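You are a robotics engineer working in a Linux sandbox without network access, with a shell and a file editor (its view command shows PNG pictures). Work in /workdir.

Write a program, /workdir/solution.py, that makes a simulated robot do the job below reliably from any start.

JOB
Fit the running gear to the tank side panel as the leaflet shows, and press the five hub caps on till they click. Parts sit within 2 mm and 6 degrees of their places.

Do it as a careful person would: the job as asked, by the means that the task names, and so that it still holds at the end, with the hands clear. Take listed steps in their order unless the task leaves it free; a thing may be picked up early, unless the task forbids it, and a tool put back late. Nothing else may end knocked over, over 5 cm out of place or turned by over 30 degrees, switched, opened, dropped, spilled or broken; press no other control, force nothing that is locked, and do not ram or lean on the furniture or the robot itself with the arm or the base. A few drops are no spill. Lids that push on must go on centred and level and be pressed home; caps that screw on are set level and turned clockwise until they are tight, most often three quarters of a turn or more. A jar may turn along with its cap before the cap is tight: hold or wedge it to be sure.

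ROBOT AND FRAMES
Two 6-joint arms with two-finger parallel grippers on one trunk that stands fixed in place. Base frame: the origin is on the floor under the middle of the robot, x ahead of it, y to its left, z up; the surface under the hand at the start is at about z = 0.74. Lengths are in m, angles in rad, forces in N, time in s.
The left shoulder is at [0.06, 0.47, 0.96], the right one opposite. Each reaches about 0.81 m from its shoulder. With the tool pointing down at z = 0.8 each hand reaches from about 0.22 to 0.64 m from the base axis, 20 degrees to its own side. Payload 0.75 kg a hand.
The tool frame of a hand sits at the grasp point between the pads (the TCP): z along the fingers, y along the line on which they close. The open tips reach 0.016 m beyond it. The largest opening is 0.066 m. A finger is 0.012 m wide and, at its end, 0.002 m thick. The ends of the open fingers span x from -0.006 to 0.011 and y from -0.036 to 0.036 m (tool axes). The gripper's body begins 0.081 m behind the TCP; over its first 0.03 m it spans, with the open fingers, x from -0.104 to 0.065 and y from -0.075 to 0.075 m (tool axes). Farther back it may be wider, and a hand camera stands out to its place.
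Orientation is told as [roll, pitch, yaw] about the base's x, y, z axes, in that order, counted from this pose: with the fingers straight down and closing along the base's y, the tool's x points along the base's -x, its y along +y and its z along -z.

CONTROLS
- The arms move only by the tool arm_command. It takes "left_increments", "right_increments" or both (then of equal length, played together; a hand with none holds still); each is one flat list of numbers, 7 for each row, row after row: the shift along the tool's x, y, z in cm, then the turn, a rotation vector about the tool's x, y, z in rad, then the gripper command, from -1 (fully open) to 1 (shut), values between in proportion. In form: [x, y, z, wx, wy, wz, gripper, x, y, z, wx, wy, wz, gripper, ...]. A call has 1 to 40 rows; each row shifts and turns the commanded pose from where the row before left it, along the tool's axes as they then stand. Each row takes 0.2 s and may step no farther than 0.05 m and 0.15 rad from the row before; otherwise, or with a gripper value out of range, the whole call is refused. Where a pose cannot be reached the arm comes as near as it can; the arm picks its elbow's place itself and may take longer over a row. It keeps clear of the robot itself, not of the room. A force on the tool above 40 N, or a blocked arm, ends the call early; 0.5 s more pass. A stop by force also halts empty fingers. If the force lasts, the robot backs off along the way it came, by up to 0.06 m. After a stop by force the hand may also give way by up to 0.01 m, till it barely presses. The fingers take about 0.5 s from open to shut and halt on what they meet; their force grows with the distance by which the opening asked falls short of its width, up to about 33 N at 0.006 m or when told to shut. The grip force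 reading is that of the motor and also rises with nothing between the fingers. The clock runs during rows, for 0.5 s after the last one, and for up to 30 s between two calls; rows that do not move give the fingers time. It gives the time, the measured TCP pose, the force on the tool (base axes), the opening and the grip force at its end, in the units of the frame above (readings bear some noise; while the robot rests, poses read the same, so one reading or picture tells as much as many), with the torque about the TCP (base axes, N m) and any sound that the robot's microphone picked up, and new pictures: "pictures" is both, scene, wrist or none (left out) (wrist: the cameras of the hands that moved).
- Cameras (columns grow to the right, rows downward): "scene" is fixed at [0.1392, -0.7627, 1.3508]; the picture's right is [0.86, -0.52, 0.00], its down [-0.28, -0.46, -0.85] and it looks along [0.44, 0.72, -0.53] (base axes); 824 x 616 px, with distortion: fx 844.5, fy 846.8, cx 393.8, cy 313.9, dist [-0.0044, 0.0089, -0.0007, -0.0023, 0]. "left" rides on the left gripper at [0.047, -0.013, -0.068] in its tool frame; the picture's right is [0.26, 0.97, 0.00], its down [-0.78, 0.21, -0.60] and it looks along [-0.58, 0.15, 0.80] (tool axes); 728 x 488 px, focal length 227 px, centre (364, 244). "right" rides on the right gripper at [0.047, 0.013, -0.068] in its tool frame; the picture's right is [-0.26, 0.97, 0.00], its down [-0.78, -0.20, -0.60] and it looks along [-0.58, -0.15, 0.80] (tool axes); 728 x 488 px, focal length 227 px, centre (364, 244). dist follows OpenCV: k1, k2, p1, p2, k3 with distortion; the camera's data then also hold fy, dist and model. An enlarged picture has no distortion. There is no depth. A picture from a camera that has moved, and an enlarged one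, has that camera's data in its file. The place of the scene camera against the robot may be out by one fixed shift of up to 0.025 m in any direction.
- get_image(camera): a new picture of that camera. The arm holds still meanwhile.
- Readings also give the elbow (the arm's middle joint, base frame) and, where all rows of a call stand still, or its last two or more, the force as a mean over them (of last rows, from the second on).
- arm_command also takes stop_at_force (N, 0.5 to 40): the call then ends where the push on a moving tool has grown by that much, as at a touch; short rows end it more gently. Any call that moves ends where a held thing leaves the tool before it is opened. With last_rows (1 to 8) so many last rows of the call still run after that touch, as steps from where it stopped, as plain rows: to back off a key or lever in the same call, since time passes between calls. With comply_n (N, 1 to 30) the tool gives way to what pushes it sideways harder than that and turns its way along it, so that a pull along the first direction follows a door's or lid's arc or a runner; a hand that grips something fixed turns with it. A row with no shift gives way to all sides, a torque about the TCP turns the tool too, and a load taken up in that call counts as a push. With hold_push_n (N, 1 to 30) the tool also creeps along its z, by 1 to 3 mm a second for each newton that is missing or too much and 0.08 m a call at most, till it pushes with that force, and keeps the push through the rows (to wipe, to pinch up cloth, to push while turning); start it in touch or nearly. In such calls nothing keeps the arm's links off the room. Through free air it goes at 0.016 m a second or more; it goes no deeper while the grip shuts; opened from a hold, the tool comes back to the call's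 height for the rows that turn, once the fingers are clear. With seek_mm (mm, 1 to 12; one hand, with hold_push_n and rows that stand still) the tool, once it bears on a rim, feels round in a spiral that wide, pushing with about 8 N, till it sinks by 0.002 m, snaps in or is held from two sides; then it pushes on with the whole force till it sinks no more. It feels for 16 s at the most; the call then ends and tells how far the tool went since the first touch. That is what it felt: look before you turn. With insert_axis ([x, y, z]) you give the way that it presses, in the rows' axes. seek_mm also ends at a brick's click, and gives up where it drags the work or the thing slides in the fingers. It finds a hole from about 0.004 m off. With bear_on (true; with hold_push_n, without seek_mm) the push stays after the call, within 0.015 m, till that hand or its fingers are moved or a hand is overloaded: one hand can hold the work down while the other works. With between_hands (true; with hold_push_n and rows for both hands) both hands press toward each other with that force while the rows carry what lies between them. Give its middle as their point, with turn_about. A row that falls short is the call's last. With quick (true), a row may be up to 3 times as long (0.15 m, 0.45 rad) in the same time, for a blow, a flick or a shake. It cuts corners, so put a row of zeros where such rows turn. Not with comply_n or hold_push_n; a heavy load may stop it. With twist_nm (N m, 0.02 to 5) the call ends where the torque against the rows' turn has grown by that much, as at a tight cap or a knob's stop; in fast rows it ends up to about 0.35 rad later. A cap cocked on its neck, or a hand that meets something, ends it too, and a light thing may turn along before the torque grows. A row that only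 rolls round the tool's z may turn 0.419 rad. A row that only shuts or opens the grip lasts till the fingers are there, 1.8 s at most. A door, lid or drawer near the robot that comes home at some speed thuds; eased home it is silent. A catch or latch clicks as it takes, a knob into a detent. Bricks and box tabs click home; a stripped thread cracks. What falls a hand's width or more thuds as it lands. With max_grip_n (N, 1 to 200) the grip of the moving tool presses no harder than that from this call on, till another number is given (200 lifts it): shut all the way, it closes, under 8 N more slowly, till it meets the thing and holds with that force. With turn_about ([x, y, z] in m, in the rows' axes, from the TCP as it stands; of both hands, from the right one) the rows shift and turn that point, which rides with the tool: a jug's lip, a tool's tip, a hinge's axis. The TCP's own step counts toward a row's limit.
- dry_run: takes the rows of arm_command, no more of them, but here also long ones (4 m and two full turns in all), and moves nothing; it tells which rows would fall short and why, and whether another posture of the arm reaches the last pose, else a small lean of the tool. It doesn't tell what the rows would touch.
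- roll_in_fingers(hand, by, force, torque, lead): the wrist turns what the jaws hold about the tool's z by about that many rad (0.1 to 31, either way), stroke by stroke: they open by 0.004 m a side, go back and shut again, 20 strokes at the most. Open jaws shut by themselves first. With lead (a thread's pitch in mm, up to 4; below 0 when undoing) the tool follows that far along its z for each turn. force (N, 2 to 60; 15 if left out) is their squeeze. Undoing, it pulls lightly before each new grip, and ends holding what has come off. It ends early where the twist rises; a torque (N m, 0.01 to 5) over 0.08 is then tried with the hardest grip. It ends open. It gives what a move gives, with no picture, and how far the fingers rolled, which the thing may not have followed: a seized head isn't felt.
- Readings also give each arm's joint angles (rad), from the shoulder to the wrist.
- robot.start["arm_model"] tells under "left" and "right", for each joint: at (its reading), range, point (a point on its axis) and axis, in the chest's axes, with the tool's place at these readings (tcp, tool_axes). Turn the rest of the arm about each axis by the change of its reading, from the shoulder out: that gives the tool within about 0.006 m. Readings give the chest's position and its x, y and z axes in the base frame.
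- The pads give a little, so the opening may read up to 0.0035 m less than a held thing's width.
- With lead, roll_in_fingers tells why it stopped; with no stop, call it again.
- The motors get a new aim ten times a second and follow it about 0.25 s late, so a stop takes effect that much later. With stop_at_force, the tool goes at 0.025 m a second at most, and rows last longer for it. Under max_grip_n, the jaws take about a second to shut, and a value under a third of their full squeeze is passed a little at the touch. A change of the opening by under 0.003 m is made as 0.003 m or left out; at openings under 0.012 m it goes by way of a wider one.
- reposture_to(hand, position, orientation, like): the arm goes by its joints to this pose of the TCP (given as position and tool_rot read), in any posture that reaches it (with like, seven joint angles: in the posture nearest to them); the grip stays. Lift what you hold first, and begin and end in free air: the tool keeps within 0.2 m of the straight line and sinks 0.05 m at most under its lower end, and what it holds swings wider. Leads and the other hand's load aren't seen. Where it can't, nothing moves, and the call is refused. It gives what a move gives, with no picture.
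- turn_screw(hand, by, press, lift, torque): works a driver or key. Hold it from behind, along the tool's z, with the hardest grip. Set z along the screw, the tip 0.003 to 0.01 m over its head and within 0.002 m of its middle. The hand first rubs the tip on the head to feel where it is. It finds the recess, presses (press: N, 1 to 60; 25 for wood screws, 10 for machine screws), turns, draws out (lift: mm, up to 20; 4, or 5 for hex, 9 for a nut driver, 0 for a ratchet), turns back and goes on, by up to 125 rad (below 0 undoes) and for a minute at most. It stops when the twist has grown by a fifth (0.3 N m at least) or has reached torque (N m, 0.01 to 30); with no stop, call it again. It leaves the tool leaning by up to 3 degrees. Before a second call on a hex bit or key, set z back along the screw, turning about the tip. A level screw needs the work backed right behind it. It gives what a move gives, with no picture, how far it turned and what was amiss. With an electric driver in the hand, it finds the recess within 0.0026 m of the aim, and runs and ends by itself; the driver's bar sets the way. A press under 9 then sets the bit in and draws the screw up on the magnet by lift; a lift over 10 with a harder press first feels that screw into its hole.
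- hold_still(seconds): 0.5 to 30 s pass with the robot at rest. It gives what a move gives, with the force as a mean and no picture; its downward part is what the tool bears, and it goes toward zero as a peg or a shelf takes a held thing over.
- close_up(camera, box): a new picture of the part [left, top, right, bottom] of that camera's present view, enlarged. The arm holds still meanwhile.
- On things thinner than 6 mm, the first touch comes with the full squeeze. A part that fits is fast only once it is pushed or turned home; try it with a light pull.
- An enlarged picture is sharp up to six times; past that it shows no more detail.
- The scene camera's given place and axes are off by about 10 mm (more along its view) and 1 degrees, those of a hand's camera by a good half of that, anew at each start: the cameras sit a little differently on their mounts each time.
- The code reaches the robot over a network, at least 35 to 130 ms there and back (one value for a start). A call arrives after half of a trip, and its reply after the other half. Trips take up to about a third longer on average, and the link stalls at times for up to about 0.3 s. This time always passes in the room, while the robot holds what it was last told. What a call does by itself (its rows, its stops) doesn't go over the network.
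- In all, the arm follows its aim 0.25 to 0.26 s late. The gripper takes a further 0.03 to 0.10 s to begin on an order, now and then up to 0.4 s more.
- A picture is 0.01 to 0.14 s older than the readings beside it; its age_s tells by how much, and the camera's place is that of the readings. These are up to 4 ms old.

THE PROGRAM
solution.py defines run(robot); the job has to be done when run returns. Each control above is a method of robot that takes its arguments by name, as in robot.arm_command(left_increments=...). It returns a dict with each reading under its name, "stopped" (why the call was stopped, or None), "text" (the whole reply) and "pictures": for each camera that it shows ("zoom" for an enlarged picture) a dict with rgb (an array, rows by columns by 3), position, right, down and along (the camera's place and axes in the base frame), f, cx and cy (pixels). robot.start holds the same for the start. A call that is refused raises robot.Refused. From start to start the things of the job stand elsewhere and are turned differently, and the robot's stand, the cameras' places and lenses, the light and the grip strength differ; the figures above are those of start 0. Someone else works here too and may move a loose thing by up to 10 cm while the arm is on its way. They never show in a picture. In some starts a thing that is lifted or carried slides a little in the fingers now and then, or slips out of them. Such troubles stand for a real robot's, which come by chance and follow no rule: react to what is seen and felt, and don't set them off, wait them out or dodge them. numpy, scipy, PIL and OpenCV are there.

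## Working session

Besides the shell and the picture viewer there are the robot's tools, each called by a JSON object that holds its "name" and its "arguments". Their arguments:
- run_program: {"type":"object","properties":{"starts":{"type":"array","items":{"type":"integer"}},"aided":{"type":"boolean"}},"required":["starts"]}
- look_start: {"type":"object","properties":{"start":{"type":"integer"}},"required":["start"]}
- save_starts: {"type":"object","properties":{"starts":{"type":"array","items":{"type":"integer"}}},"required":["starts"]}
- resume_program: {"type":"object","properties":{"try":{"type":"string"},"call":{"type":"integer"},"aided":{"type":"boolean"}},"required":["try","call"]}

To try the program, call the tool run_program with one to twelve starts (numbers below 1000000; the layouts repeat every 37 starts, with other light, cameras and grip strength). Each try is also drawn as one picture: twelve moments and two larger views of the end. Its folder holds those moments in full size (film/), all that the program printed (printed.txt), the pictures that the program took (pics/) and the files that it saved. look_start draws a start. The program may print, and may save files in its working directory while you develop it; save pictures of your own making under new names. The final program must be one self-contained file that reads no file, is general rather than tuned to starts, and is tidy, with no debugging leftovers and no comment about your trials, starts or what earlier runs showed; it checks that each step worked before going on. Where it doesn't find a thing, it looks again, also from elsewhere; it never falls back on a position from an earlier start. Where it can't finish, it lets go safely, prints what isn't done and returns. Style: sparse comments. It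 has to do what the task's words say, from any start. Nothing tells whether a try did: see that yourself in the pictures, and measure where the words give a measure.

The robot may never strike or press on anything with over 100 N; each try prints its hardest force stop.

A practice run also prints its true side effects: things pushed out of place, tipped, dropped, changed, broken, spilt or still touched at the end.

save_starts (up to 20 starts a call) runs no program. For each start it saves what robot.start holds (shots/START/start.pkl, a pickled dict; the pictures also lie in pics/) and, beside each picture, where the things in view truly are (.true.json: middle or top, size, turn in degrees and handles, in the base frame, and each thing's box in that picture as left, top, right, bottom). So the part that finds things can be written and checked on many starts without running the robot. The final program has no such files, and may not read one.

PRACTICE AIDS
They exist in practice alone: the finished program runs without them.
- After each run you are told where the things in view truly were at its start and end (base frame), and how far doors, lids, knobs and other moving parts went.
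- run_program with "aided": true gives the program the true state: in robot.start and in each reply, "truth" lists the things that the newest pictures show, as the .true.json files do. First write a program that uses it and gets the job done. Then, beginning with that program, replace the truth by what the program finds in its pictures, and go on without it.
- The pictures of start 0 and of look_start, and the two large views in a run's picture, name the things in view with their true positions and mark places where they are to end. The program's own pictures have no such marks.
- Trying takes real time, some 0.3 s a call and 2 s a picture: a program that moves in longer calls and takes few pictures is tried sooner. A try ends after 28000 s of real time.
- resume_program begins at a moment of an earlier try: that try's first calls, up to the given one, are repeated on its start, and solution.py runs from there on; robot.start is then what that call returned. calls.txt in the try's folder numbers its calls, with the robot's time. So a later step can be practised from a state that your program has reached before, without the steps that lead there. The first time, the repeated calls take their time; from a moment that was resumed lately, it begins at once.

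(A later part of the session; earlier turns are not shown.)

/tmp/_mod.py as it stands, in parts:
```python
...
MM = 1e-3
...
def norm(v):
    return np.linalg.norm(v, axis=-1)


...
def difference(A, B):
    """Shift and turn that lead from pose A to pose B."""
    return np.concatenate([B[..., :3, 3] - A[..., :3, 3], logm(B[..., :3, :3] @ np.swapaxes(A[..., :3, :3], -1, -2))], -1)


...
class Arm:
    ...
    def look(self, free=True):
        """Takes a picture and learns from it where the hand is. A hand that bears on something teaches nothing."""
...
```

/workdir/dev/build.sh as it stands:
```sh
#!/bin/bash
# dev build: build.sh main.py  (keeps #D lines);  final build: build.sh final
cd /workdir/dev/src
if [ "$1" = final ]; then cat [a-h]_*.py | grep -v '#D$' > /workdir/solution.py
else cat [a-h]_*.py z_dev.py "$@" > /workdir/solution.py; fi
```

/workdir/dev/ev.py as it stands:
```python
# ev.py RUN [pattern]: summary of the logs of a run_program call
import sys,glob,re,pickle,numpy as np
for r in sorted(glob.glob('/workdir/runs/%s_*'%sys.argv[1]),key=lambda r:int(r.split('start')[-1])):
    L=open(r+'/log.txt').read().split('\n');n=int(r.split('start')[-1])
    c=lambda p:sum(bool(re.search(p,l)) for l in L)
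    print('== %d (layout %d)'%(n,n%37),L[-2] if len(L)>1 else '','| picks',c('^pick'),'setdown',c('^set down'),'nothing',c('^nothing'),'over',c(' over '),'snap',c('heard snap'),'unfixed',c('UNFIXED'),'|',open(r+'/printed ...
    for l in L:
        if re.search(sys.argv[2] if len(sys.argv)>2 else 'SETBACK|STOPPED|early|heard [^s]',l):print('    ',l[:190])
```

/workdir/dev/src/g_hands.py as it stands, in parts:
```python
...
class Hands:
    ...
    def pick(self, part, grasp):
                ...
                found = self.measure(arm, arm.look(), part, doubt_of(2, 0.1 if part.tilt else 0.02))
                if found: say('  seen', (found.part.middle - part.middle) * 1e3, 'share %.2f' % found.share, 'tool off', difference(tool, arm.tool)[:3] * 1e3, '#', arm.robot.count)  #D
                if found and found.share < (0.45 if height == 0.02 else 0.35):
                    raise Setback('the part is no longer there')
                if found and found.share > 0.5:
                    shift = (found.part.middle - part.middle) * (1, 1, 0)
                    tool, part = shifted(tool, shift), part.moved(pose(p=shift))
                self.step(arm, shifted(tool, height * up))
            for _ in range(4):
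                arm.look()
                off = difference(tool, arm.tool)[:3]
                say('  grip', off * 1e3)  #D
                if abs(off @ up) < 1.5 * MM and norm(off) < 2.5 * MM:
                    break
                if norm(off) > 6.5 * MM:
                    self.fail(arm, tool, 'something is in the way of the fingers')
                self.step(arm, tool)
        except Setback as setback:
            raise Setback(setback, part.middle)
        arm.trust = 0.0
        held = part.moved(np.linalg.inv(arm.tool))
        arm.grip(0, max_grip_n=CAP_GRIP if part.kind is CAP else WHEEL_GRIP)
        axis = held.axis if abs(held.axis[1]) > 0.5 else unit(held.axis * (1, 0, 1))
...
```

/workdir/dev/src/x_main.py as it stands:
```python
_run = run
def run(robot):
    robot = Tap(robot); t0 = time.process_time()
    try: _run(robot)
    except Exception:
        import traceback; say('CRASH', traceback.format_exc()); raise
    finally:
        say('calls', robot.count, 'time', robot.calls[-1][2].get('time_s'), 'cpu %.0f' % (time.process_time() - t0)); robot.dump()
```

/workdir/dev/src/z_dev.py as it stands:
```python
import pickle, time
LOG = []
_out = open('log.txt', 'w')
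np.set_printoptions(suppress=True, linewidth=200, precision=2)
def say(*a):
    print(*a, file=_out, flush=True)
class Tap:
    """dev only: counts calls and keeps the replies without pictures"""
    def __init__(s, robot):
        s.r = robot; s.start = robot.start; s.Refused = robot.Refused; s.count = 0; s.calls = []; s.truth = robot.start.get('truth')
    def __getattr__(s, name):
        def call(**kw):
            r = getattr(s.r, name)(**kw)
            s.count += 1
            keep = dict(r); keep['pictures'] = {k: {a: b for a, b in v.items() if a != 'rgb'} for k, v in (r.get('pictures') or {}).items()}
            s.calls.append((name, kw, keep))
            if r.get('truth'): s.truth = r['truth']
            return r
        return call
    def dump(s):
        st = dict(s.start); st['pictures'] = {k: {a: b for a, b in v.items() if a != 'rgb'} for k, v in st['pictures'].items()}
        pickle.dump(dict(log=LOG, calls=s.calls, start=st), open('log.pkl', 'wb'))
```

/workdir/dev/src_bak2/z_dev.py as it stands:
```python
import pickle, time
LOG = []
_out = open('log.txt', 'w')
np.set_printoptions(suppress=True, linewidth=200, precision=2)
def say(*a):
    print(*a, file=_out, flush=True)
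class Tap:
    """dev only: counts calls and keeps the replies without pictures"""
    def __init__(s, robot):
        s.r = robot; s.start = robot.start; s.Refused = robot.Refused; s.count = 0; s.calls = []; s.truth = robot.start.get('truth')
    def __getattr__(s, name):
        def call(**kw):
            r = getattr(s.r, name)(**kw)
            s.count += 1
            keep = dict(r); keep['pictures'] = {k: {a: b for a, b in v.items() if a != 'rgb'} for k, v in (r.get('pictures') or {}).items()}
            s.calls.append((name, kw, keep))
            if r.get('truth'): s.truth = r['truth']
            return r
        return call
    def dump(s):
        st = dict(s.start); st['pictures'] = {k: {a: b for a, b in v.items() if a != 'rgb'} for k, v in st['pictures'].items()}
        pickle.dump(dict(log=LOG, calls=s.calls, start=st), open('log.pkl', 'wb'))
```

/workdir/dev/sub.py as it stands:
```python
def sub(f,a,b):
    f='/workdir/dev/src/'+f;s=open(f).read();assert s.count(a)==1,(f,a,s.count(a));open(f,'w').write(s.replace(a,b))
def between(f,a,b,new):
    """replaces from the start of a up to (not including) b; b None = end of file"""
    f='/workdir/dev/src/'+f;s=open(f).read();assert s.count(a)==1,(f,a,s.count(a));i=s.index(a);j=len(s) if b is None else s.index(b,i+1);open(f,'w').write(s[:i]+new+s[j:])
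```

```bash
cd /workdir/dev; python3 ev.py 036 'SETBACK|STOPPED|heard [^s]|push home|panel moved|CRASH|  route' | grep -v "^All\|^Setb" | cut -c1-130; for s in 179 196; do grep -B7 -A6 "SETBACK something" ../runs/036_start$s/log.txt | cut -c1-170; done; grep -h "errors" ../runs/036_*/log.txt
```

```text
== 179 (layout 31) calls 676 time 828.1 cpu 120 | picks 15 setdown 1 nothing 0 over 58 snap 5 unfixed 0 | Setback: something is in
     SETBACK something is in the way of the fingers [-0.07 -0.33  0.01]
== 186 (layout 1) calls 704 time 891.4 cpu 115 | picks 14 setdown 1 nothing 1 over 67 snap 5 unfixed 3 | All parts are fitted and 
     push home hub cap [-0.24  0.04  1.84] [-0.77  1.17  0.75  0.07  0.7  -0.16]
== 187 (layout 2) calls 655 time 832.3 cpu 97 | picks 13 setdown 0 nothing 1 over 68 snap 5 unfixed 0 | All parts are fitted and t
== 188 (layout 3) calls 642 time 812.6 cpu 103 | picks 14 setdown 1 nothing 0 over 51 snap 5 unfixed 0 | All parts are fitted and 
== 189 (layout 4) calls 639 time 783.2 cpu 104 | picks 13 setdown 0 nothing 0 over 67 snap 5 unfixed 1 | All parts are fitted and 
== 190 (layout 5) calls 721 time 950.9 cpu 152 | picks 15 setdown 2 nothing 1 over 63 snap 5 unfixed 0 | Setback: the part has sli
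     SETBACK the part has slid in the fingers None
== 191 (layout 6) calls 616 time 847.7 cpu 104 | picks 14 setdown 1 nothing 0 over 49 snap 5 unfixed 0 | All parts are fitted and 
== 192 (layout 7) calls 657 time 863.0 cpu 107 | picks 14 setdown 1 nothing 0 over 55 snap 5 unfixed 0 | All parts are fitted and 
== 193 (layout 8) calls 766 time 1049.1 cpu 190 | picks 15 setdown 2 nothing 7 over 62 snap 5 unfixed 1 | All parts are fitted and
== 194 (layout 9) calls 718 time 958.4 cpu 120 | picks 14 setdown 1 nothing 0 over 65 snap 5 unfixed 1 | Setback: the part has sli
     SETBACK the part has slid in the fingers None
     push home hub cap [ 0.43 -0.46  1.45] [ 0.62  1.11  0.82 -0.08  0.73  0.11]
== 195 (layout 10) calls 717 time 911.3 cpu 106 | picks 14 setdown 1 nothing 0 over 67 snap 5 unfixed 0 | All parts are fitted and
== 196 (layout 11) calls 685 time 873.4 cpu 103 | picks 14 setdown 0 nothing 0 over 65 snap 5 unfixed 0 | Setback: something is in
     SETBACK something is in the way of the fingers [ 0.13 -0.19  0.01]
  in [ 0.15 -0.58 -8.44]
  SEATED rubber-tyred wheel [-0.19 -0.63  0.1 ] tilt 0.3 0.93 # 321
pick steel-rimmed wheel [ -69.68 -329.7    11.  ] [0. 0. 1.] left cost 3.5 pitch 36 skew 0.00 [-1.04  1.32  0.62  0.01  0.56  0.04] # 321
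  seen [0.2  0.22 0.16] share 0.74 tool off [-4.71 -2.17 55.5 ] # 324
  seen [0.33 0.08 0.04] share 0.61 tool off [-1.6   1.22 18.79] # 327
  seen [0.68 0.36 0.71] share 0.71 tool off [ 1.92 -0.72 11.31] # 330
  grip [ 2.85 -2.39  6.04]
SETBACK something is in the way of the fingers [-0.07 -0.33  0.01]
    steel- (0,) 0.182 0.91 tilt 1
examined steel-rimmed wheel [ -69.46 -329.52   11.49] [0.01 0.01 1.  ] 0.91 # 339
pick steel-rimmed wheel [ -69.46 -329.52   11.  ] [0. 0. 1.] left cost 4.5 pitch -36 skew 0.00 [-1.    1.32  0.63 -0.21  0.58 -2.74] # 339
  seen [0.28 0.03 0.76] share 0.64 tool off [-1.56 -1.17 54.09] # 343
  seen [ 0.26 -0.04  0.4 ] share 0.67 tool off [ 1.17 -0.38 22.64] # 346
  seen [-0.01  0.07  0.47] share 0.64 tool off [-0.01 -0.88 11.82] # 349
  heard snap # 600
  SEATED hub cap [-0.68 -0.48  0.4 ] tilt 0.5 0.81 # 604
pick hub cap [ 129.65 -190.12    6.2 ] [0. 0. 1.] right cost 7.0 pitch 32 skew 0.00 [ 0.45  1.35  0.52  0.29  0.76 -0.55] # 604
  seen [ 0.3   0.01 -0.29] share 0.92 tool off [-0.1   1.41 56.1 ] # 607
  seen [ 0.05  0.19 -0.36] share 0.76 tool off [-2.63 -1.32 14.96] # 610
  seen [ 0.16  0.16 -0.36] share 0.80 tool off [ 2.26  0.31 13.42] # 613
  grip [3.13 0.42 5.93]
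SETBACK something is in the way of the fingers [ 0.13 -0.19  0.01]
    hub ca (0, 180, 40, 90) 0.352 0.87 tilt 0
examined hub cap [ 129.83 -190.02    5.99] [-0. -0.  1.] 0.87 # 624
pick hub cap [ 129.83 -190.02    6.2 ] [0. 0. 1.] right cost 9.0 pitch -31 skew 0.00 [0.44 1.33 0.56 0.3  0.74 2.58] # 624
  seen [ 0.06  0.02 -0.38] share 0.83 tool off [ 0.98  0.68 54.43] # 627
  seen [ 0.03 -0.1  -0.31] share 0.95 tool off [-1.43  0.06 19.36] # 630
  seen [-0.02 -0.02 -0.35] share 0.96 tool off [-0.65  0.16  6.95] # 633
  errors [0.28 0.04 0.09 0.33 0.21 0.38]
  errors [0.17 0.1  0.04 0.15 0.13 0.3 ]
  errors [0.08 0.15 0.2  0.19 0.02 0.22]
  errors [0.09 0.07 0.16 0.19 0.17]
  errors [0.2  0.25 0.09 0.05 0.2  0.11]
  errors [0.22 0.18 0.21 0.14 0.27 0.09]
  errors [0.12 0.13 0.11 0.07 0.15 0.11 0.4 ]
  errors [0.32 0.13 0.3  0.11 0.26 0.2 ]
  errors [0.06 0.24 0.11 0.06 0.05 0.08]
  errors [0.07 0.14 0.01 0.1  0.04]
  errors [0.13 0.15 0.14 0.3  0.27 0.18 0.13]
  errors [0.12 0.08 0.09 0.05]
```

```bash
cd /workdir/dev; cat > /tmp/e5.py <<'EOF'
import sys; sys.path.insert(0,'/workdir/dev')
from sub import *
sub('g_hands.py', """            for _ in range(4):
                arm.look()
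                off = difference(tool, arm.tool)[:3]""", """            for limit in (8, 6, 5, 5):
                arm.look()
                off = difference(tool, arm.tool)[:3]""")
sub('g_hands.py', "if norm(off) > 6.5 * MM:", "if norm(off) > limit * MM:")
EOF
python3 /tmp/e5.py; ./build.sh x_main.py; python3 lint.py
```

```text
undefined self top
once: ['__getattr__']
lines 1901 longest 140
```

{"name": "run_program", "arguments": {"starts": [197,198,199,200,201,202,203,204,205,206,207,208]}}

```text
start 197: the program ran to its end; ended at 887 s after 713 calls; force stops 0; side effects: none; picture: runs/037_start197/film.png
truly, at the start (base frame, m): rubber-tyred road wheel middle [0.562, -0.365, 0.759], turned -171.0 degrees; steel-rimmed road wheel middle [0.433, 0.364, 0.756], turned 116.0 degrees; steel-rimmed road wheel middle [0.403, -0.416, 0.759], turned -1.0 degrees; steel-rimmed road wheel middle [0.358, 0.271, 0.759], turned -40.0 degrees; rubber-tyred road wheel middle [0.552, 0.235, 0.759], turned 164.0 degrees; final drive cover middle [0.601, 0.352, 0.749], turned -91.0 degrees; drive wheel middle [0.438, 0.049, 0.758], turned 12.0 degrees; small idler wheel middle [0.492, -0.433, 0.758], turned -147.0 degrees; hub cap middle [0.453, -0.124, 0.754], turned -51.0 degrees; hub cap middle [0.357, 0.205, 0.754], turned 20.0 degrees; hub cap middle [0.501, -0.27, 0.754], turned -35.0 degrees; hub cap middle [0.286, -0.276, 0.754], turned 90.0 degrees; hub cap middle [0.601, 0.087, 0.748], turned -76.0 degrees; wheels project board middle [0.435, -0.05, 0.746], turned -90.0 degrees; tank side panel middle [0.507, -0.05, 0.766], turned -90.0 degrees
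truly, at the end (base frame, m): rubber-tyred road wheel middle [0.492, -0.163, 0.768], turned -107.0 degrees; steel-rimmed road wheel middle [0.492, 0.011, 0.768], turned -43.0 degrees; steel-rimmed road wheel middle [0.492, -0.107, 0.768], turned 63.0 degrees; steel-rimmed road wheel middle [0.492, -0.043, 0.768], turned 102.0 degrees; rubber-tyred road wheel middle [0.491, 0.066, 0.768], turned 126.0 degrees; final drive cover middle [0.515, 0.118, 0.757], turned -139.0 degrees; drive wheel middle [0.516, 0.117, 0.772], turned 25.0 degrees; small idler wheel middle [0.516, -0.219, 0.769], turned -127.0 degrees; hub cap middle [0.491, -0.042, 0.786], turned -6.0 degrees; hub cap middle [0.491, 0.066, 0.786], turned 42.0 degrees; hub cap middle [0.491, -0.106, 0.786], turned -67.0 degrees; hub cap middle [0.491, -0.162, 0.786], turned 87.0 degrees; hub cap middle [0.491, 0.012, 0.786], turned -25.0 degrees
All parts are fitted and the caps are pressed home.

start 198: the program ran to its end; ended at 810 s after 629 calls; force stops 0; side effects: none; picture: runs/037_start198/film.png
truly, at the start (base frame, m): rubber-tyred road wheel middle [0.561, -0.263, 0.759], turned -41.0 degrees; steel-rimmed road wheel middle [0.577, 0.271, 0.759], turned -113.0 degrees; steel-rimmed road wheel middle [0.452, -0.201, 0.759], turned -136.0 degrees; steel-rimmed road wheel middle [0.368, 0.272, 0.759], turned 95.0 degrees; rubber-tyred road wheel middle [0.412, 0.44, 0.759], turned 83.0 degrees; final drive cover middle [0.477, 0.319, 0.753], turned -91.0 degrees; drive wheel middle [0.425, 0.133, 0.758], turned 51.0 degrees; small idler wheel middle [0.452, -0.388, 0.75], turned -162.0 degrees; hub cap middle [0.298, -0.047, 0.754], turned -73.0 degrees;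 hub cap middle [0.384, 0.367, 0.754], turned -3.0 degrees; hub cap middle [0.319, 0.118, 0.754], turned -70.0 degrees; hub cap middle [0.342, -0.249, 0.754], turned 73.0 degrees; hub cap middle [0.457, 0.056, 0.754], turned -173.0 degrees; wheels project board middle [0.435, 0.05, 0.746], turned -90.0 degrees; tank side panel middle [0.507, 0.05, 0.766], turned -90.0 degrees
truly, at the end (base frame, m): rubber-tyred road wheel middle [0.492, -0.062, 0.768], turned 3.0 degrees; steel-rimmed road wheel middle [0.491, 0.058, 0.768], turned -148.0 degrees; steel-rimmed road wheel middle [0.492, -0.006, 0.768], turned -164.0 degrees; steel-rimmed road wheel middle [0.491, 0.112, 0.768], turned 46.0 degrees; rubber-tyred road wheel middle [0.491, 0.166, 0.768], turned 8.0 degrees; final drive cover middle [0.515, 0.218, 0.757], turned -99.0 degrees; drive wheel middle [0.515, 0.218, 0.772], turned 63.0 degrees; small idler wheel middle [0.517, -0.118, 0.769], turned -131.0 degrees; hub cap middle [0.491, -0.006, 0.786], turned -60.0 degrees; hub cap middle [0.491, 0.166, 0.786], turned -16.0 degrees; hub cap middle [0.491, 0.112, 0.786], turned -55.0 degrees; hub cap middle [0.492, -0.062, 0.786], turned 78.0 degrees; hub cap middle [0.491, 0.058, 0.786], turned 148.0 degrees; duster middle [0.531, -0.612, 0.756], its own corners [[0.473, -0.676, 0.741], [0.433, -0.604, 0.743], [0.617, -0.594, 0.741], [0.597, -0.681, 0.741]], 27% lying open
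Setback: the part has slid in the fingers
All parts are fitted and the caps are pressed home.

start 199: the program ran to its end; ended at 822 s after 653 calls; force stops 0; side effects: none; picture: runs/037_start199/film.png
truly, at the start (base frame, m): rubber-tyred road wheel middle [0.482, -0.401, 0.759], turned 96.0 degrees; steel-rimmed road wheel middle [0.34, 0.254, 0.759], turned -49.0 degrees; steel-rimmed road wheel middle [0.365, -0.316, 0.759], turned -79.0 degrees; steel-rimmed road wheel middle [0.455, 0.213, 0.759], turned -113.0 degrees; rubber-tyred road wheel middle [0.552, 0.328, 0.759], turned 28.0 degrees; final drive cover middle [0.588, 0.173, 0.752], turned 179.0 degrees; drive wheel middle [0.39, -0.018, 0.758], turned -176.0 degrees; small idler wheel middle [0.562, -0.384, 0.758], turned -156.0 degrees; hub cap middle [0.451, -0.045, 0.754], turned -33.0 degrees; hub cap middle [0.456, 0.013, 0.754], turned 32.0 degrees; hub cap middle [0.277, -0.162, 0.749], turned 59.0 degrees; hub cap middle [0.398, 0.061, 0.754], turned -83.0 degrees; hub cap middle [0.271, 0.151, 0.748], turned -78.0 degrees; wheels project board middle [0.435, -0.05, 0.746], turned -90.0 degrees; tank side panel middle [0.507, -0.05, 0.766], turned -90.0 degrees
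truly, at the end (base frame, m): rubber-tyred road wheel middle [0.491, -0.163, 0.768], turned 163.0 degrees; steel-rimmed road wheel middle [0.491, 0.011, 0.768], turned -146.0 degrees; steel-rimmed road wheel middle [0.492, -0.107, 0.768], turned -28.0 degrees; steel-rimmed road wheel middle [0.492, -0.043, 0.768], turned 163.0 degrees; rubber-tyred road wheel middle [0.492, 0.065, 0.768], turned -31.0 degrees; final drive cover middle [0.516, 0.117, 0.757], turned 88.0 degrees; drive wheel middle [0.516, 0.117, 0.772], turned -160.0 degrees; small idler wheel middle [0.516, -0.218, 0.769], turned -139.0 degrees; hub cap middle [0.491, -0.107, 0.786], turned -4.0 degrees; hub cap middle [0.491, -0.043, 0.786], turned 64.0 degrees; hub cap middle [0.491, -0.163, 0.786], turned 176.0 degrees; hub cap middle [0.491, 0.011, 0.786], turned -76.0 degrees; hub cap middle [0.491, 0.065, 0.786], turned -114.0 degrees
All parts are fitted and the caps are pressed home.

start 200: the program ran to its end; ended at 937 s after 733 calls; force stops 0; side effects: none; picture: runs/037_start200/film.png
truly, at the start (base frame, m): rubber-tyred road wheel middle [0.567, -0.376, 0.759], turned 18.0 degrees; steel-rimmed road wheel middle [0.424, 0.183, 0.759], turned 16.0 degrees; steel-rimmed road wheel middle [0.372, -0.306, 0.759], turned 28.0 degrees; steel-rimmed road wheel middle [0.514, 0.337, 0.759], turned 104.0 degrees; rubber-tyred road wheel middle [0.379, -0.216, 0.759], turned 177.0 degrees; final drive cover middle [0.374, 0.272, 0.753], turned 66.0 degrees; drive wheel middle [0.579, -0.198, 0.758], turned -5.0 degrees; small idler wheel middle [0.565, -0.286, 0.758], turned -13.0 degrees; hub cap middle [0.432, -0.196, 0.754], turned 41.0 degrees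; hub cap middle [0.299, -0.037, 0.754], turned -161.0 degrees; hub cap middle [0.377, -0.094, 0.754], turned 81.0 degrees; hub cap middle [0.421, -0.118, 0.754], turned -154.0 degrees; hub cap middle [0.615, -0.015, 0.746], turned -42.0 degrees; wheels project board middle [0.435, -0.05, 0.746], turned -90.0 degrees; tank side panel middle [0.507, -0.05, 0.766], turned -90.0 degrees
truly, at the end (base frame, m): rubber-tyred road wheel middle [0.491, -0.163, 0.768], turned 67.0 degrees; steel-rimmed road wheel middle [0.491, -0.042, 0.768], turned 36.0 degrees; steel-rimmed road wheel middle [0.491, -0.107, 0.768], turned 75.0 degrees; steel-rimmed road wheel middle [0.491, 0.012, 0.768], turned 4.0 degrees; rubber-tyred road wheel middle [0.491, 0.066, 0.768], turned 89.0 degrees; drive wheel middle [0.515, 0.118, 0.772], turned 45.0 degrees; small idler wheel middle [0.516, -0.218, 0.769], turned -12.0 degrees; hub cap middle [0.491, -0.106, 0.786], turned 47.0 degrees; hub cap middle [0.491, 0.066, 0.786], turned -138.0 degrees; hub cap middle [0.491, 0.012, 0.786], turned 96.0 degrees; hub cap middle [0.491, -0.042, 0.786], turned -160.0 degrees; hub cap middle [0.491, -0.162, 0.786], turned 15.0 degrees
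All parts are fitted and the caps are pressed home.

start 201: the program ran to its end; ended at 811 s after 621 calls; force stops 0; side effects: none; picture: runs/037_start201/film.png
truly, at the start (base frame, m): rubber-tyred road wheel middle [0.559, -0.215, 0.759], turned -11.0 degrees; steel-rimmed road wheel middle [0.331, 0.209, 0.759], turned 7.0 degrees; steel-rimmed road wheel middle [0.388, -0.283, 0.759], turned -54.0 degrees; steel-rimmed road wheel middle [0.337, 0.325, 0.759], turned 21.0 degrees; rubber-tyred road wheel middle [0.455, 0.461, 0.757], turned 118.0 degrees; final drive cover middle [0.433, 0.334, 0.753], turned 102.0 degrees; drive wheel middle [0.321, -0.171, 0.758], turned 43.0 degrees; small idler wheel middle [0.438, -0.17, 0.758], turned -129.0 degrees; hub cap middle [0.269, 0.181, 0.748], turned 57.0 degrees; hub cap middle [0.565, -0.109, 0.754], turned 120.0 degrees; hub cap middle [0.428, -0.036, 0.754], turned -84.0 degrees; hub cap middle [0.353, -0.078, 0.754], turned 104.0 degrees; hub cap middle [0.297, 0.085, 0.754], turned -88.0 degrees; wheels project board middle [0.435, 0.05, 0.746], turned -90.0 degrees; tank side panel middle [0.507, 0.05, 0.766], turned -90.0 degrees; wheels leaflet middle [0.726, 0.162, 0.873], turned -83.0 degrees
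truly, at the end (base frame, m): rubber-tyred road wheel middle [0.492, -0.063, 0.768], turned 30.0 degrees; steel-rimmed road wheel middle [0.491, 0.058, 0.768], turned -24.0 degrees; steel-rimmed road wheel middle [0.491, -0.007, 0.768], turned -83.0 degrees; steel-rimmed road wheel middle [0.491, 0.111, 0.768], turned -25.0 degrees; rubber-tyred road wheel middle [0.491, 0.165, 0.768], turned -12.0 degrees; final drive cover middle [0.514, 0.218, 0.757], turned 97.0 degrees; drive wheel middle [0.514, 0.217, 0.772], turned 137.0 degrees; small idler wheel middle [0.517, -0.118, 0.769], turned -126.0 degrees; hub cap middle [0.491, 0.166, 0.786], turned 35.0 degrees; hub cap middle [0.491, -0.062, 0.786], turned 124.0 degrees; hub cap middle [0.491, 0.058, 0.786], turned -76.0 degrees; hub cap middle [0.491, -0.006, 0.786], turned 118.0 degrees; hub cap middle [0.491, 0.112, 0.786], turned -60.0 degrees; duster middle [0.531, -0.612, 0.756], its own corners [[0.473, -0.676, 0.741], [0.433, -0.604, 0.743], [0.617, -0.594, 0.741], [0.597, -0.681, 0.741]], 27% lying open
Setback: the part is no longer there
All parts are fitted and the caps are pressed home.

start 202: the program ran to its end; ended at 819 s after 646 calls; force stops 0; side effects: none; picture: runs/037_start202/film.png
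truly, at the start (base frame, m): rubber-tyred road wheel middle [0.623, -0.264, 0.759], turned 70.0 degrees; steel-rimmed road wheel middle [0.319, 0.215, 0.756], turned 148.0 degrees; steel-rimmed road wheel middle [0.411, -0.295, 0.759], turned 89.0 degrees; steel-rimmed road wheel middle [0.44, 0.224, 0.759], turned -80.0 degrees; rubber-tyred road wheel middle [0.48, 0.009, 0.759], turned 2.0 degrees; final drive cover middle [0.513, 0.307, 0.753], turned -105.0 degrees; drive wheel middle [0.467, -0.109, 0.758], turned 75.0 degrees; small idler wheel middle [0.518, -0.393, 0.758], turned -138.0 degrees; hub cap middle [0.397, 0.318, 0.754], turned 90.0 degrees; hub cap middle [0.355, 0.134, 0.754], turned 77.0 degrees; hub cap middle [0.574, 0.267, 0.754], turned 13.0 degrees; hub cap middle [0.458, 0.274, 0.754], turned 0.0 degrees; hub cap middle [0.445, -0.052, 0.754], turned -101.0 degrees; wheels project board middle [0.485, 0.0, 0.746], turned -90.0 degrees; tank side panel middle [0.557, 0.0, 0.766], turned -90.0 degrees
truly, at the end (base frame, m): rubber-tyred road wheel middle [0.542, -0.111, 0.768], turned 118.0 degrees; steel-rimmed road wheel middle [0.542, 0.009, 0.768], turned -104.0 degrees; steel-rimmed road wheel middle [0.542, -0.056, 0.768], turned -147.0 degrees; steel-rimmed road wheel middle [0.542, 0.063, 0.768], turned -175.0 degrees; rubber-tyred road wheel middle [0.542, 0.117, 0.768], turned -28.0 degrees; final drive cover middle [0.565, 0.169, 0.757], turned -115.0 degrees; drive wheel middle [0.566, 0.168, 0.772], turned 150.0 degrees; small idler wheel middle [0.567, -0.168, 0.769], turned -108.0 degrees; hub cap middle [0.541, 0.116, 0.786], turned 73.0 degrees; hub cap middle [0.541, -0.056, 0.786], turned 57.0 degrees; hub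 cap middle [0.541, 0.008, 0.786], turned -52.0 degrees; hub cap middle [0.541, 0.062, 0.786], turned -18.0 degrees; hub cap middle [0.541, -0.112, 0.786], turned -118.0 degrees
All parts are fitted and the caps are pressed home.

start 203: the program ran to its end; ended at 868 s after 678 calls; force stops 0; side effects: none; picture: runs/037_start203/film.png
truly, at the start (base frame, m): rubber-tyred road wheel middle [0.489, -0.37, 0.759], turned 21.0 degrees; steel-rimmed road wheel middle [0.34, 0.303, 0.759], turned 6.0 degrees; steel-rimmed road wheel middle [0.425, -0.48, 0.751], turned -48.0 degrees; steel-rimmed road wheel middle [0.347, 0.19, 0.759], turned -166.0 degrees; rubber-tyred road wheel middle [0.383, 0.042, 0.759], turned 28.0 degrees; final drive cover middle [0.515, 0.324, 0.753], turned 53.0 degrees; drive wheel middle [0.283, -0.122, 0.758], turned -58.0 degrees; small idler wheel middle [0.458, -0.295, 0.758], turned -115.0 degrees; hub cap middle [0.559, 0.098, 0.746], turned 100.0 degrees; hub cap middle [0.366, -0.107, 0.754], turned 6.0 degrees; hub cap middle [0.268, 0.043, 0.754], turned -74.0 degrees; hub cap middle [0.279, -0.345, 0.754], turned 60.0 degrees; hub cap middle [0.513, 0.057, 0.754], turned -54.0 degrees; wheels project board middle [0.385, -0.05, 0.746], turned -90.0 degrees; tank side panel middle [0.457, -0.05, 0.766], turned -90.0 degrees; wheels leaflet middle [0.688, -0.056, 0.873], turned -85.0 degrees
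truly, at the end (base frame, m): rubber-tyred road wheel middle [0.441, -0.163, 0.768], turned 83.0 degrees; steel-rimmed road wheel middle [0.441, 0.012, 0.768], turned -128.0 degrees; steel-rimmed road wheel middle [0.441, -0.106, 0.768], turned 88.0 degrees; steel-rimmed road wheel middle [0.441, -0.042, 0.768], turned 104.0 degrees; rubber-tyred road wheel middle [0.441, 0.065, 0.768], turned 4.0 degrees; final drive cover middle [0.466, 0.118, 0.757], turned 33.0 degrees; drive wheel middle [0.465, 0.118, 0.772], turned -27.0 degrees; small idler wheel middle [0.465, -0.219, 0.769], turned -109.0 degrees; hub cap middle [0.441, 0.066, 0.786], turned 119.0 degrees; hub cap middle [0.441, -0.042, 0.786], turned -88.0 degrees; hub cap middle [0.441, -0.162, 0.786], turned 71.0 degrees; hub cap middle [0.441, 0.012, 0.786], turned -66.0 degrees
All parts are fitted and the caps are pressed home.

start 204: the program ran to its end; ended at 973 s after 709 calls; force stops 0; side effects: none; picture: runs/037_start204/film.png
truly, at the start (base frame, m): rubber-tyred road wheel middle [0.675, -0.171, 0.759], turned 100.0 degrees; steel-rimmed road wheel middle [0.505, 0.436, 0.759], turned 170.0 degrees; steel-rimmed road wheel middle [0.543, -0.354, 0.758], turned 5.0 degrees; steel-rimmed road wheel middle [0.372, 0.215, 0.756], turned -80.0 degrees; rubber-tyred road wheel middle [0.526, 0.078, 0.759], turned 157.0 degrees; final drive cover middle [0.534, 0.214, 0.753], turned -72.0 degrees; drive wheel middle [0.375, -0.096, 0.755], turned 20.0 degrees; small idler wheel middle [0.579, -0.217, 0.758], turned -96.0 degrees; hub cap middle [0.666, -0.075, 0.754], turned -37.0 degrees; hub cap middle [0.432, -0.02, 0.754], turned 122.0 degrees; hub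 cap middle [0.529, -0.159, 0.754], turned -161.0 degrees; hub cap middle [0.563, 0.144, 0.754], turned 175.0 degrees; hub cap middle [0.371, 0.096, 0.746], turned -95.0 degrees; wheels project board middle [0.535, 0.05, 0.746], turned -90.0 degrees; tank side panel middle [0.607, 0.05, 0.766], turned -90.0 degrees
truly, at the end (base frame, m): rubber-tyred road wheel middle [0.591, -0.063, 0.768], turned 90.0 degrees; steel-rimmed road wheel middle [0.591, 0.111, 0.768], turned -90.0 degrees; steel-rimmed road wheel middle [0.591, -0.006, 0.768], turned 134.0 degrees; steel-rimmed road wheel middle [0.591, 0.057, 0.768], turned 41.0 degrees; rubber-tyred road wheel middle [0.591, 0.166, 0.768], turned -159.0 degrees; final drive cover middle [0.614, 0.218, 0.757], turned -63.0 degrees; drive wheel middle [0.614, 0.218, 0.772], turned 27.0 degrees; small idler wheel middle [0.616, -0.118, 0.769], turned -91.0 degrees; hub cap middle [0.591, 0.058, 0.786], turned -49.0 degrees; hub cap middle [0.591, -0.006, 0.786], turned 72.0 degrees; hub cap middle [0.591, -0.062, 0.786], turned 158.0 degrees; hub cap middle [0.591, 0.166, 0.786], turned -165.0 degrees; hub cap middle [0.591, 0.112, 0.786], turned -129.0 degrees
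Setback: the part has slid in the fingers
Setback: the part has slid in the fingers
Setback: the part has slid in the fingers
All parts are fitted and the caps are pressed home.

start 205: the program ran to its end; ended at 829 s after 633 calls; force stops 0; side effects: none; picture: runs/037_start205/film.png
truly, at the start (base frame, m): rubber-tyred road wheel middle [0.598, -0.313, 0.756], turned 78.0 degrees; steel-rimmed road wheel middle [0.295, 0.056, 0.759], turned -174.0 degrees; steel-rimmed road wheel middle [0.504, -0.379, 0.759], turned -61.0 degrees; steel-rimmed road wheel middle [0.422, 0.087, 0.759], turned 25.0 degrees; rubber-tyred road wheel middle [0.569, 0.369, 0.759], turned -11.0 degrees; final drive cover middle [0.378, 0.317, 0.753], turned -76.0 degrees; drive wheel middle [0.315, -0.221, 0.758], turned 162.0 degrees; small idler wheel middle [0.397, -0.396, 0.758], turned -2.0 degrees; hub cap middle [0.394, 0.029, 0.754], turned -87.0 degrees; hub cap middle [0.599, 0.068, 0.746], turned -119.0 degrees; hub cap middle [0.353, -0.288, 0.754], turned 81.0 degrees; hub cap middle [0.576, -0.096, 0.754], turned -151.0 degrees; hub cap middle [0.366, -0.056, 0.754], turned 40.0 degrees; wheels project board middle [0.435, 0.0, 0.746], turned -90.0 degrees; tank side panel middle [0.507, 0.0, 0.766], turned -90.0 degrees
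truly, at the end (base frame, m): rubber-tyred road wheel middle [0.492, -0.112, 0.768], turned 144.0 degrees; steel-rimmed road wheel middle [0.491, 0.008, 0.768], turned -170.0 degrees; steel-rimmed road wheel middle [0.491, -0.056, 0.768], turned 2.0 degrees; steel-rimmed road wheel middle [0.491, 0.062, 0.768], turned -9.0 degrees; rubber-tyred road wheel middle [0.491, 0.116, 0.768], turned -75.0 degrees; final drive cover middle [0.515, 0.168, 0.757], turned -87.0 degrees; drive wheel middle [0.515, 0.168, 0.772], turned -147.0 degrees; small idler wheel middle [0.517, -0.168, 0.769], turned 20.0 degrees; hub cap middle [0.491, 0.062, 0.786], turned -77.0 degrees; hub cap middle [0.491, 0.116, 0.786], turned -106.0 degrees; hub cap middle [0.491, -0.112, 0.786], turned 90.0 degrees; hub cap middle [0.491, 0.008, 0.786], turned 58.0 degrees
All parts are fitted and the caps are pressed home.

start 206: the program ran to its end; ended at 793 s after 633 calls; force stops 0; side effects: none; picture: runs/037_start206/film.png
truly, at the start (base frame, m): rubber-tyred road wheel middle [0.567, -0.317, 0.759], turned -81.0 degrees; steel-rimmed road wheel middle [0.535, 0.365, 0.756], turned 162.0 degrees; steel-rimmed road wheel middle [0.368, -0.336, 0.759], turned -5.0 degrees; steel-rimmed road wheel middle [0.346, 0.207, 0.759], turned 7.0 degrees; rubber-tyred road wheel middle [0.351, -0.175, 0.759], turned -16.0 degrees; final drive cover middle [0.435, 0.277, 0.753], turned 162.0 degrees; drive wheel middle [0.399, -0.098, 0.758], turned 122.0 degrees; small idler wheel middle [0.5, -0.457, 0.756], turned -102.0 degrees; hub cap middle [0.578, 0.198, 0.754], turned -172.0 degrees; hub cap middle [0.366, 0.284, 0.754], turned -32.0 degrees; hub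 cap middle [0.533, 0.182, 0.754], turned 53.0 degrees; hub cap middle [0.423, -0.01, 0.754], turned 107.0 degrees; hub cap middle [0.569, -0.158, 0.754], turned -150.0 degrees; wheels project board middle [0.435, -0.05, 0.746], turned -90.0 degrees; tank side panel middle [0.508, -0.05, 0.766], turned -90.0 degrees
truly, at the end (base frame, m): rubber-tyred road wheel middle [0.491, -0.161, 0.768], turned -30.0 degrees; steel-rimmed road wheel middle [0.491, 0.012, 0.768], turned 4.0 degrees; steel-rimmed road wheel middle [0.491, -0.105, 0.768], turned 39.0 degrees; steel-rimmed road wheel middle [0.491, -0.041, 0.768], turned 61.0 degrees; rubber-tyred road wheel middle [0.491, 0.066, 0.768], turned -92.0 degrees; final drive cover middle [0.514, 0.119, 0.757], turned 153.0 degrees; drive wheel middle [0.515, 0.119, 0.772], turned 143.0 degrees; small idler wheel middle [0.516, -0.217, 0.769], turned 1.0 degrees; hub cap middle [0.491, 0.013, 0.786], turned 169.0 degrees; hub cap middle [0.491, 0.067, 0.786], turned -34.0 degrees; hub cap middle [0.491, -0.041, 0.786], turned 81.0 degrees; hub cap middle [0.491, -0.105, 0.786], turned 108.0 degrees; hub cap middle [0.491, -0.161, 0.786], turned -145.0 degrees
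All parts are fitted and the caps are pressed home.

start 207: the program ran to its end; ended at 770 s after 612 calls; force stops 0; side effects: none; picture: runs/037_start207/film.png
truly, at the start (base frame, m): rubber-tyred road wheel middle [0.47, -0.31, 0.759], turned -121.0 degrees; steel-rimmed road wheel middle [0.624, 0.137, 0.759], turned 179.0 degrees; steel-rimmed road wheel middle [0.482, -0.412, 0.756], turned 85.0 degrees; steel-rimmed road wheel middle [0.616, 0.279, 0.759], turned -172.0 degrees; rubber-tyred road wheel middle [0.465, 0.369, 0.759], turned -66.0 degrees; final drive cover middle [0.619, 0.351, 0.753], turned 177.0 degrees; drive wheel middle [0.497, -0.1, 0.758], turned 90.0 degrees; small idler wheel middle [0.428, -0.24, 0.758], turned 150.0 degrees; hub cap middle [0.372, 0.024, 0.754], turned -128.0 degrees; hub cap middle [0.49, 0.033, 0.754], turned -14.0 degrees; hub cap middle [0.495, 0.101, 0.754], turned 130.0 degrees; hub cap middle [0.409, 0.042, 0.754], turned -112.0 degrees; hub cap middle [0.356, -0.194, 0.754], turned 123.0 degrees; wheels project board middle [0.485, 0.0, 0.746], turned -90.0 degrees; tank side panel middle [0.557, 0.0, 0.766], turned -90.0 degrees
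truly, at the end (base frame, m): rubber-tyred road wheel middle [0.542, -0.113, 0.768], turned -74.0 degrees; steel-rimmed road wheel middle [0.541, 0.007, 0.768], turned 139.0 degrees; steel-rimmed road wheel middle [0.541, -0.057, 0.768], turned -110.0 degrees; steel-rimmed road wheel middle [0.541, 0.062, 0.768], turned 139.0 degrees; rubber-tyred road wheel middle [0.542, 0.115, 0.768], turned -126.0 degrees; final drive cover middle [0.565, 0.167, 0.757], turned 157.0 degrees; drive wheel middle [0.565, 0.167, 0.772], turned 41.0 degrees; small idler wheel middle [0.566, -0.168, 0.769], turned 152.0 degrees; hub cap middle [0.541, -0.056, 0.786], turned -150.0 degrees; hub cap middle [0.541, 0.008, 0.786], turned -8.0 degrees; hub cap middle [0.541, 0.116, 0.786], turned 104.0 degrees; hub cap middle [0.541, 0.062, 0.786], turned -108.0 degrees; hub cap middle [0.541, -0.112, 0.786], turned 116.0 degrees
All parts are fitted and the caps are pressed home.

start 208: the program ran to its end; ended at 931 s after 668 calls; force stops 0; side effects: none; picture: runs/037_start208/film.png
truly, at the start (base frame, m): rubber-tyred road wheel middle [0.522, -0.466, 0.756], turned -157.0 degrees; steel-rimmed road wheel middle [0.439, -0.018, 0.759], turned 176.0 degrees; steel-rimmed road wheel middle [0.421, -0.333, 0.759], turned 89.0 degrees; steel-rimmed road wheel middle [0.402, 0.068, 0.759], turned -144.0 degrees; rubber-tyred road wheel middle [0.505, 0.344, 0.759], turned 72.0 degrees; final drive cover middle [0.633, 0.051, 0.753], turned 98.0 degrees; drive wheel middle [0.467, -0.247, 0.758], turned 17.0 degrees; small idler wheel middle [0.481, -0.357, 0.758], turned -171.0 degrees; hub cap middle [0.645, -0.096, 0.746], turned 110.0 degrees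; hub cap middle [0.387, 0.161, 0.754], turned 38.0 degrees; hub cap middle [0.323, 0.019, 0.746], turned -138.0 degrees; hub cap middle [0.508, 0.108, 0.754], turned 159.0 degrees; hub cap middle [0.363, -0.193, 0.754], turned -109.0 degrees; wheels project board middle [0.485, -0.05, 0.746], turned -90.0 degrees; tank side panel middle [0.557, -0.05, 0.766], turned -90.0 degrees
truly, at the end (base frame, m): rubber-tyred road wheel middle [0.541, -0.162, 0.768], turned -36.0 degrees; steel-rimmed road wheel middle [0.541, -0.042, 0.768], turned -165.0 degrees; steel-rimmed road wheel middle [0.541, -0.106, 0.768], turned -160.0 degrees; steel-rimmed road wheel middle [0.541, 0.012, 0.768], turned -144.0 degrees; rubber-tyred road wheel middle [0.541, 0.066, 0.768], turned 19.0 degrees; final drive cover middle [0.565, 0.118, 0.757], turned 63.0 degrees; drive wheel middle [0.565, 0.118, 0.772], turned 60.0 degrees; small idler wheel middle [0.566, -0.218, 0.769], turned -155.0 degrees; hub cap middle [0.541, -0.106, 0.786], turned 82.0 degrees; hub cap middle [0.541, 0.066, 0.786], turned 45.0 degrees; hub cap middle [0.541, -0.042, 0.786], turned -100.0 degrees; hub cap middle [0.541, 0.012, 0.786], turned 154.0 degrees; hub cap middle [0.541, -0.162, 0.786], turned -121.0 degrees
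All parts are fitted and the caps are pressed home.
```

```bash
cd /workdir/dev; cat build.sh; ./build.sh final; python3 lint.py; wc -l ../solution.py; grep -n "say(\|LOG\|truth\|open(" ../solution.py; python3 ev.py 037 'SETBACK|STOPPED|heard [^s]|push home|panel moved|CRASH' | head -80
```

```text
#!/bin/bash
# dev build: build.sh main.py  (keeps #D lines);  final build: build.sh final
cd /workdir/dev/src
if [ "$1" = final ]; then cat [a-h]_*.py | grep -v '#D$' > /workdir/solution.py
else cat [a-h]_*.py z_dev.py "$@" > /workdir/solution.py; fi
undefined self top
once: []
lines 1828 longest 139
1828 ../solution.py
== 197 (layout 12) calls 713 time 887.0 cpu 146 | picks 15 setdown 2 nothing 0 over 61 snap 5 unfixed 0 | All parts are fitted and the caps are pressed home.
== 198 (layout 13) calls 629 time 809.7 cpu 110 | picks 13 setdown 0 nothing 0 over 58 snap 5 unfixed 0 | Setback: the part has slid in the fingers
All parts are fitted and the caps are pressed home.
     SETBACK the part has slid in the fingers None
== 199 (layout 14) calls 653 time 822.4 cpu 131 | picks 14 setdown 1 nothing 0 over 60 snap 5 unfixed 0 | All parts are fitted and the caps are pressed home.
== 200 (layout 15) calls 733 time 936.6 cpu 154 | picks 15 setdown 2 nothing 1 over 72 snap 5 unfixed 0 | All parts are fitted and the caps are pressed home.
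== 201 (layout 16) calls 621 time 811.3 cpu 124 | picks 15 setdown 1 nothing 0 over 46 snap 5 unfixed 0 | Setback: the part is no longer there
All parts are fitted and the caps are pressed home.
     SETBACK the part is no longer there [ 0.12 -0.27  0.01]
== 202 (layout 17) calls 646 time 819.4 cpu 116 | picks 13 setdown 0 nothing 0 over 65 snap 5 unfixed 0 | All parts are fitted and the caps are pressed home.
== 203 (layout 18) calls 678 time 868.2 cpu 144 | picks 14 setdown 1 nothing 2 over 61 snap 5 unfixed 2 | All parts are fitted and the caps are pressed home.
     panel moved [0.14 0.37 0.   0.   0.   1.84]
== 204 (layout 19) calls 709 time 972.5 cpu 141 | picks 14 setdown 1 nothing 6 over 65 snap 5 unfixed 0 | Setback: the part has slid in the fingers
Setback: the part has slid in the fingers
Setback: the part has slid in the fingers
All parts are fitted and the caps are pressed home.
     SETBACK the part has slid in the fingers None
     SETBACK the part has slid in the fingers None
     SETBACK the part has slid in the fingers None
== 205 (layout 20) calls 633 time 828.9 cpu 120 | picks 14 setdown 1 nothing 0 over 52 snap 5 unfixed 0 | All parts are fitted and the caps are pressed home.
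== 206 (layout 21) calls 633 time 792.5 cpu 123 | picks 13 setdown 0 nothing 0 over 56 snap 5 unfixed 0 | All parts are fitted and the caps are pressed home.
== 207 (layout 22) calls 612 time 770.2 cpu 109 | picks 13 setdown 0 nothing 0 over 56 snap 5 unfixed 1 | All parts are fitted and the caps are pressed home.
== 208 (layout 23) calls 668 time 931.3 cpu 128 | picks 14 setdown 1 nothing 2 over 60 snap 5 unfixed 0 | All parts are fitted and the caps are pressed home.
```

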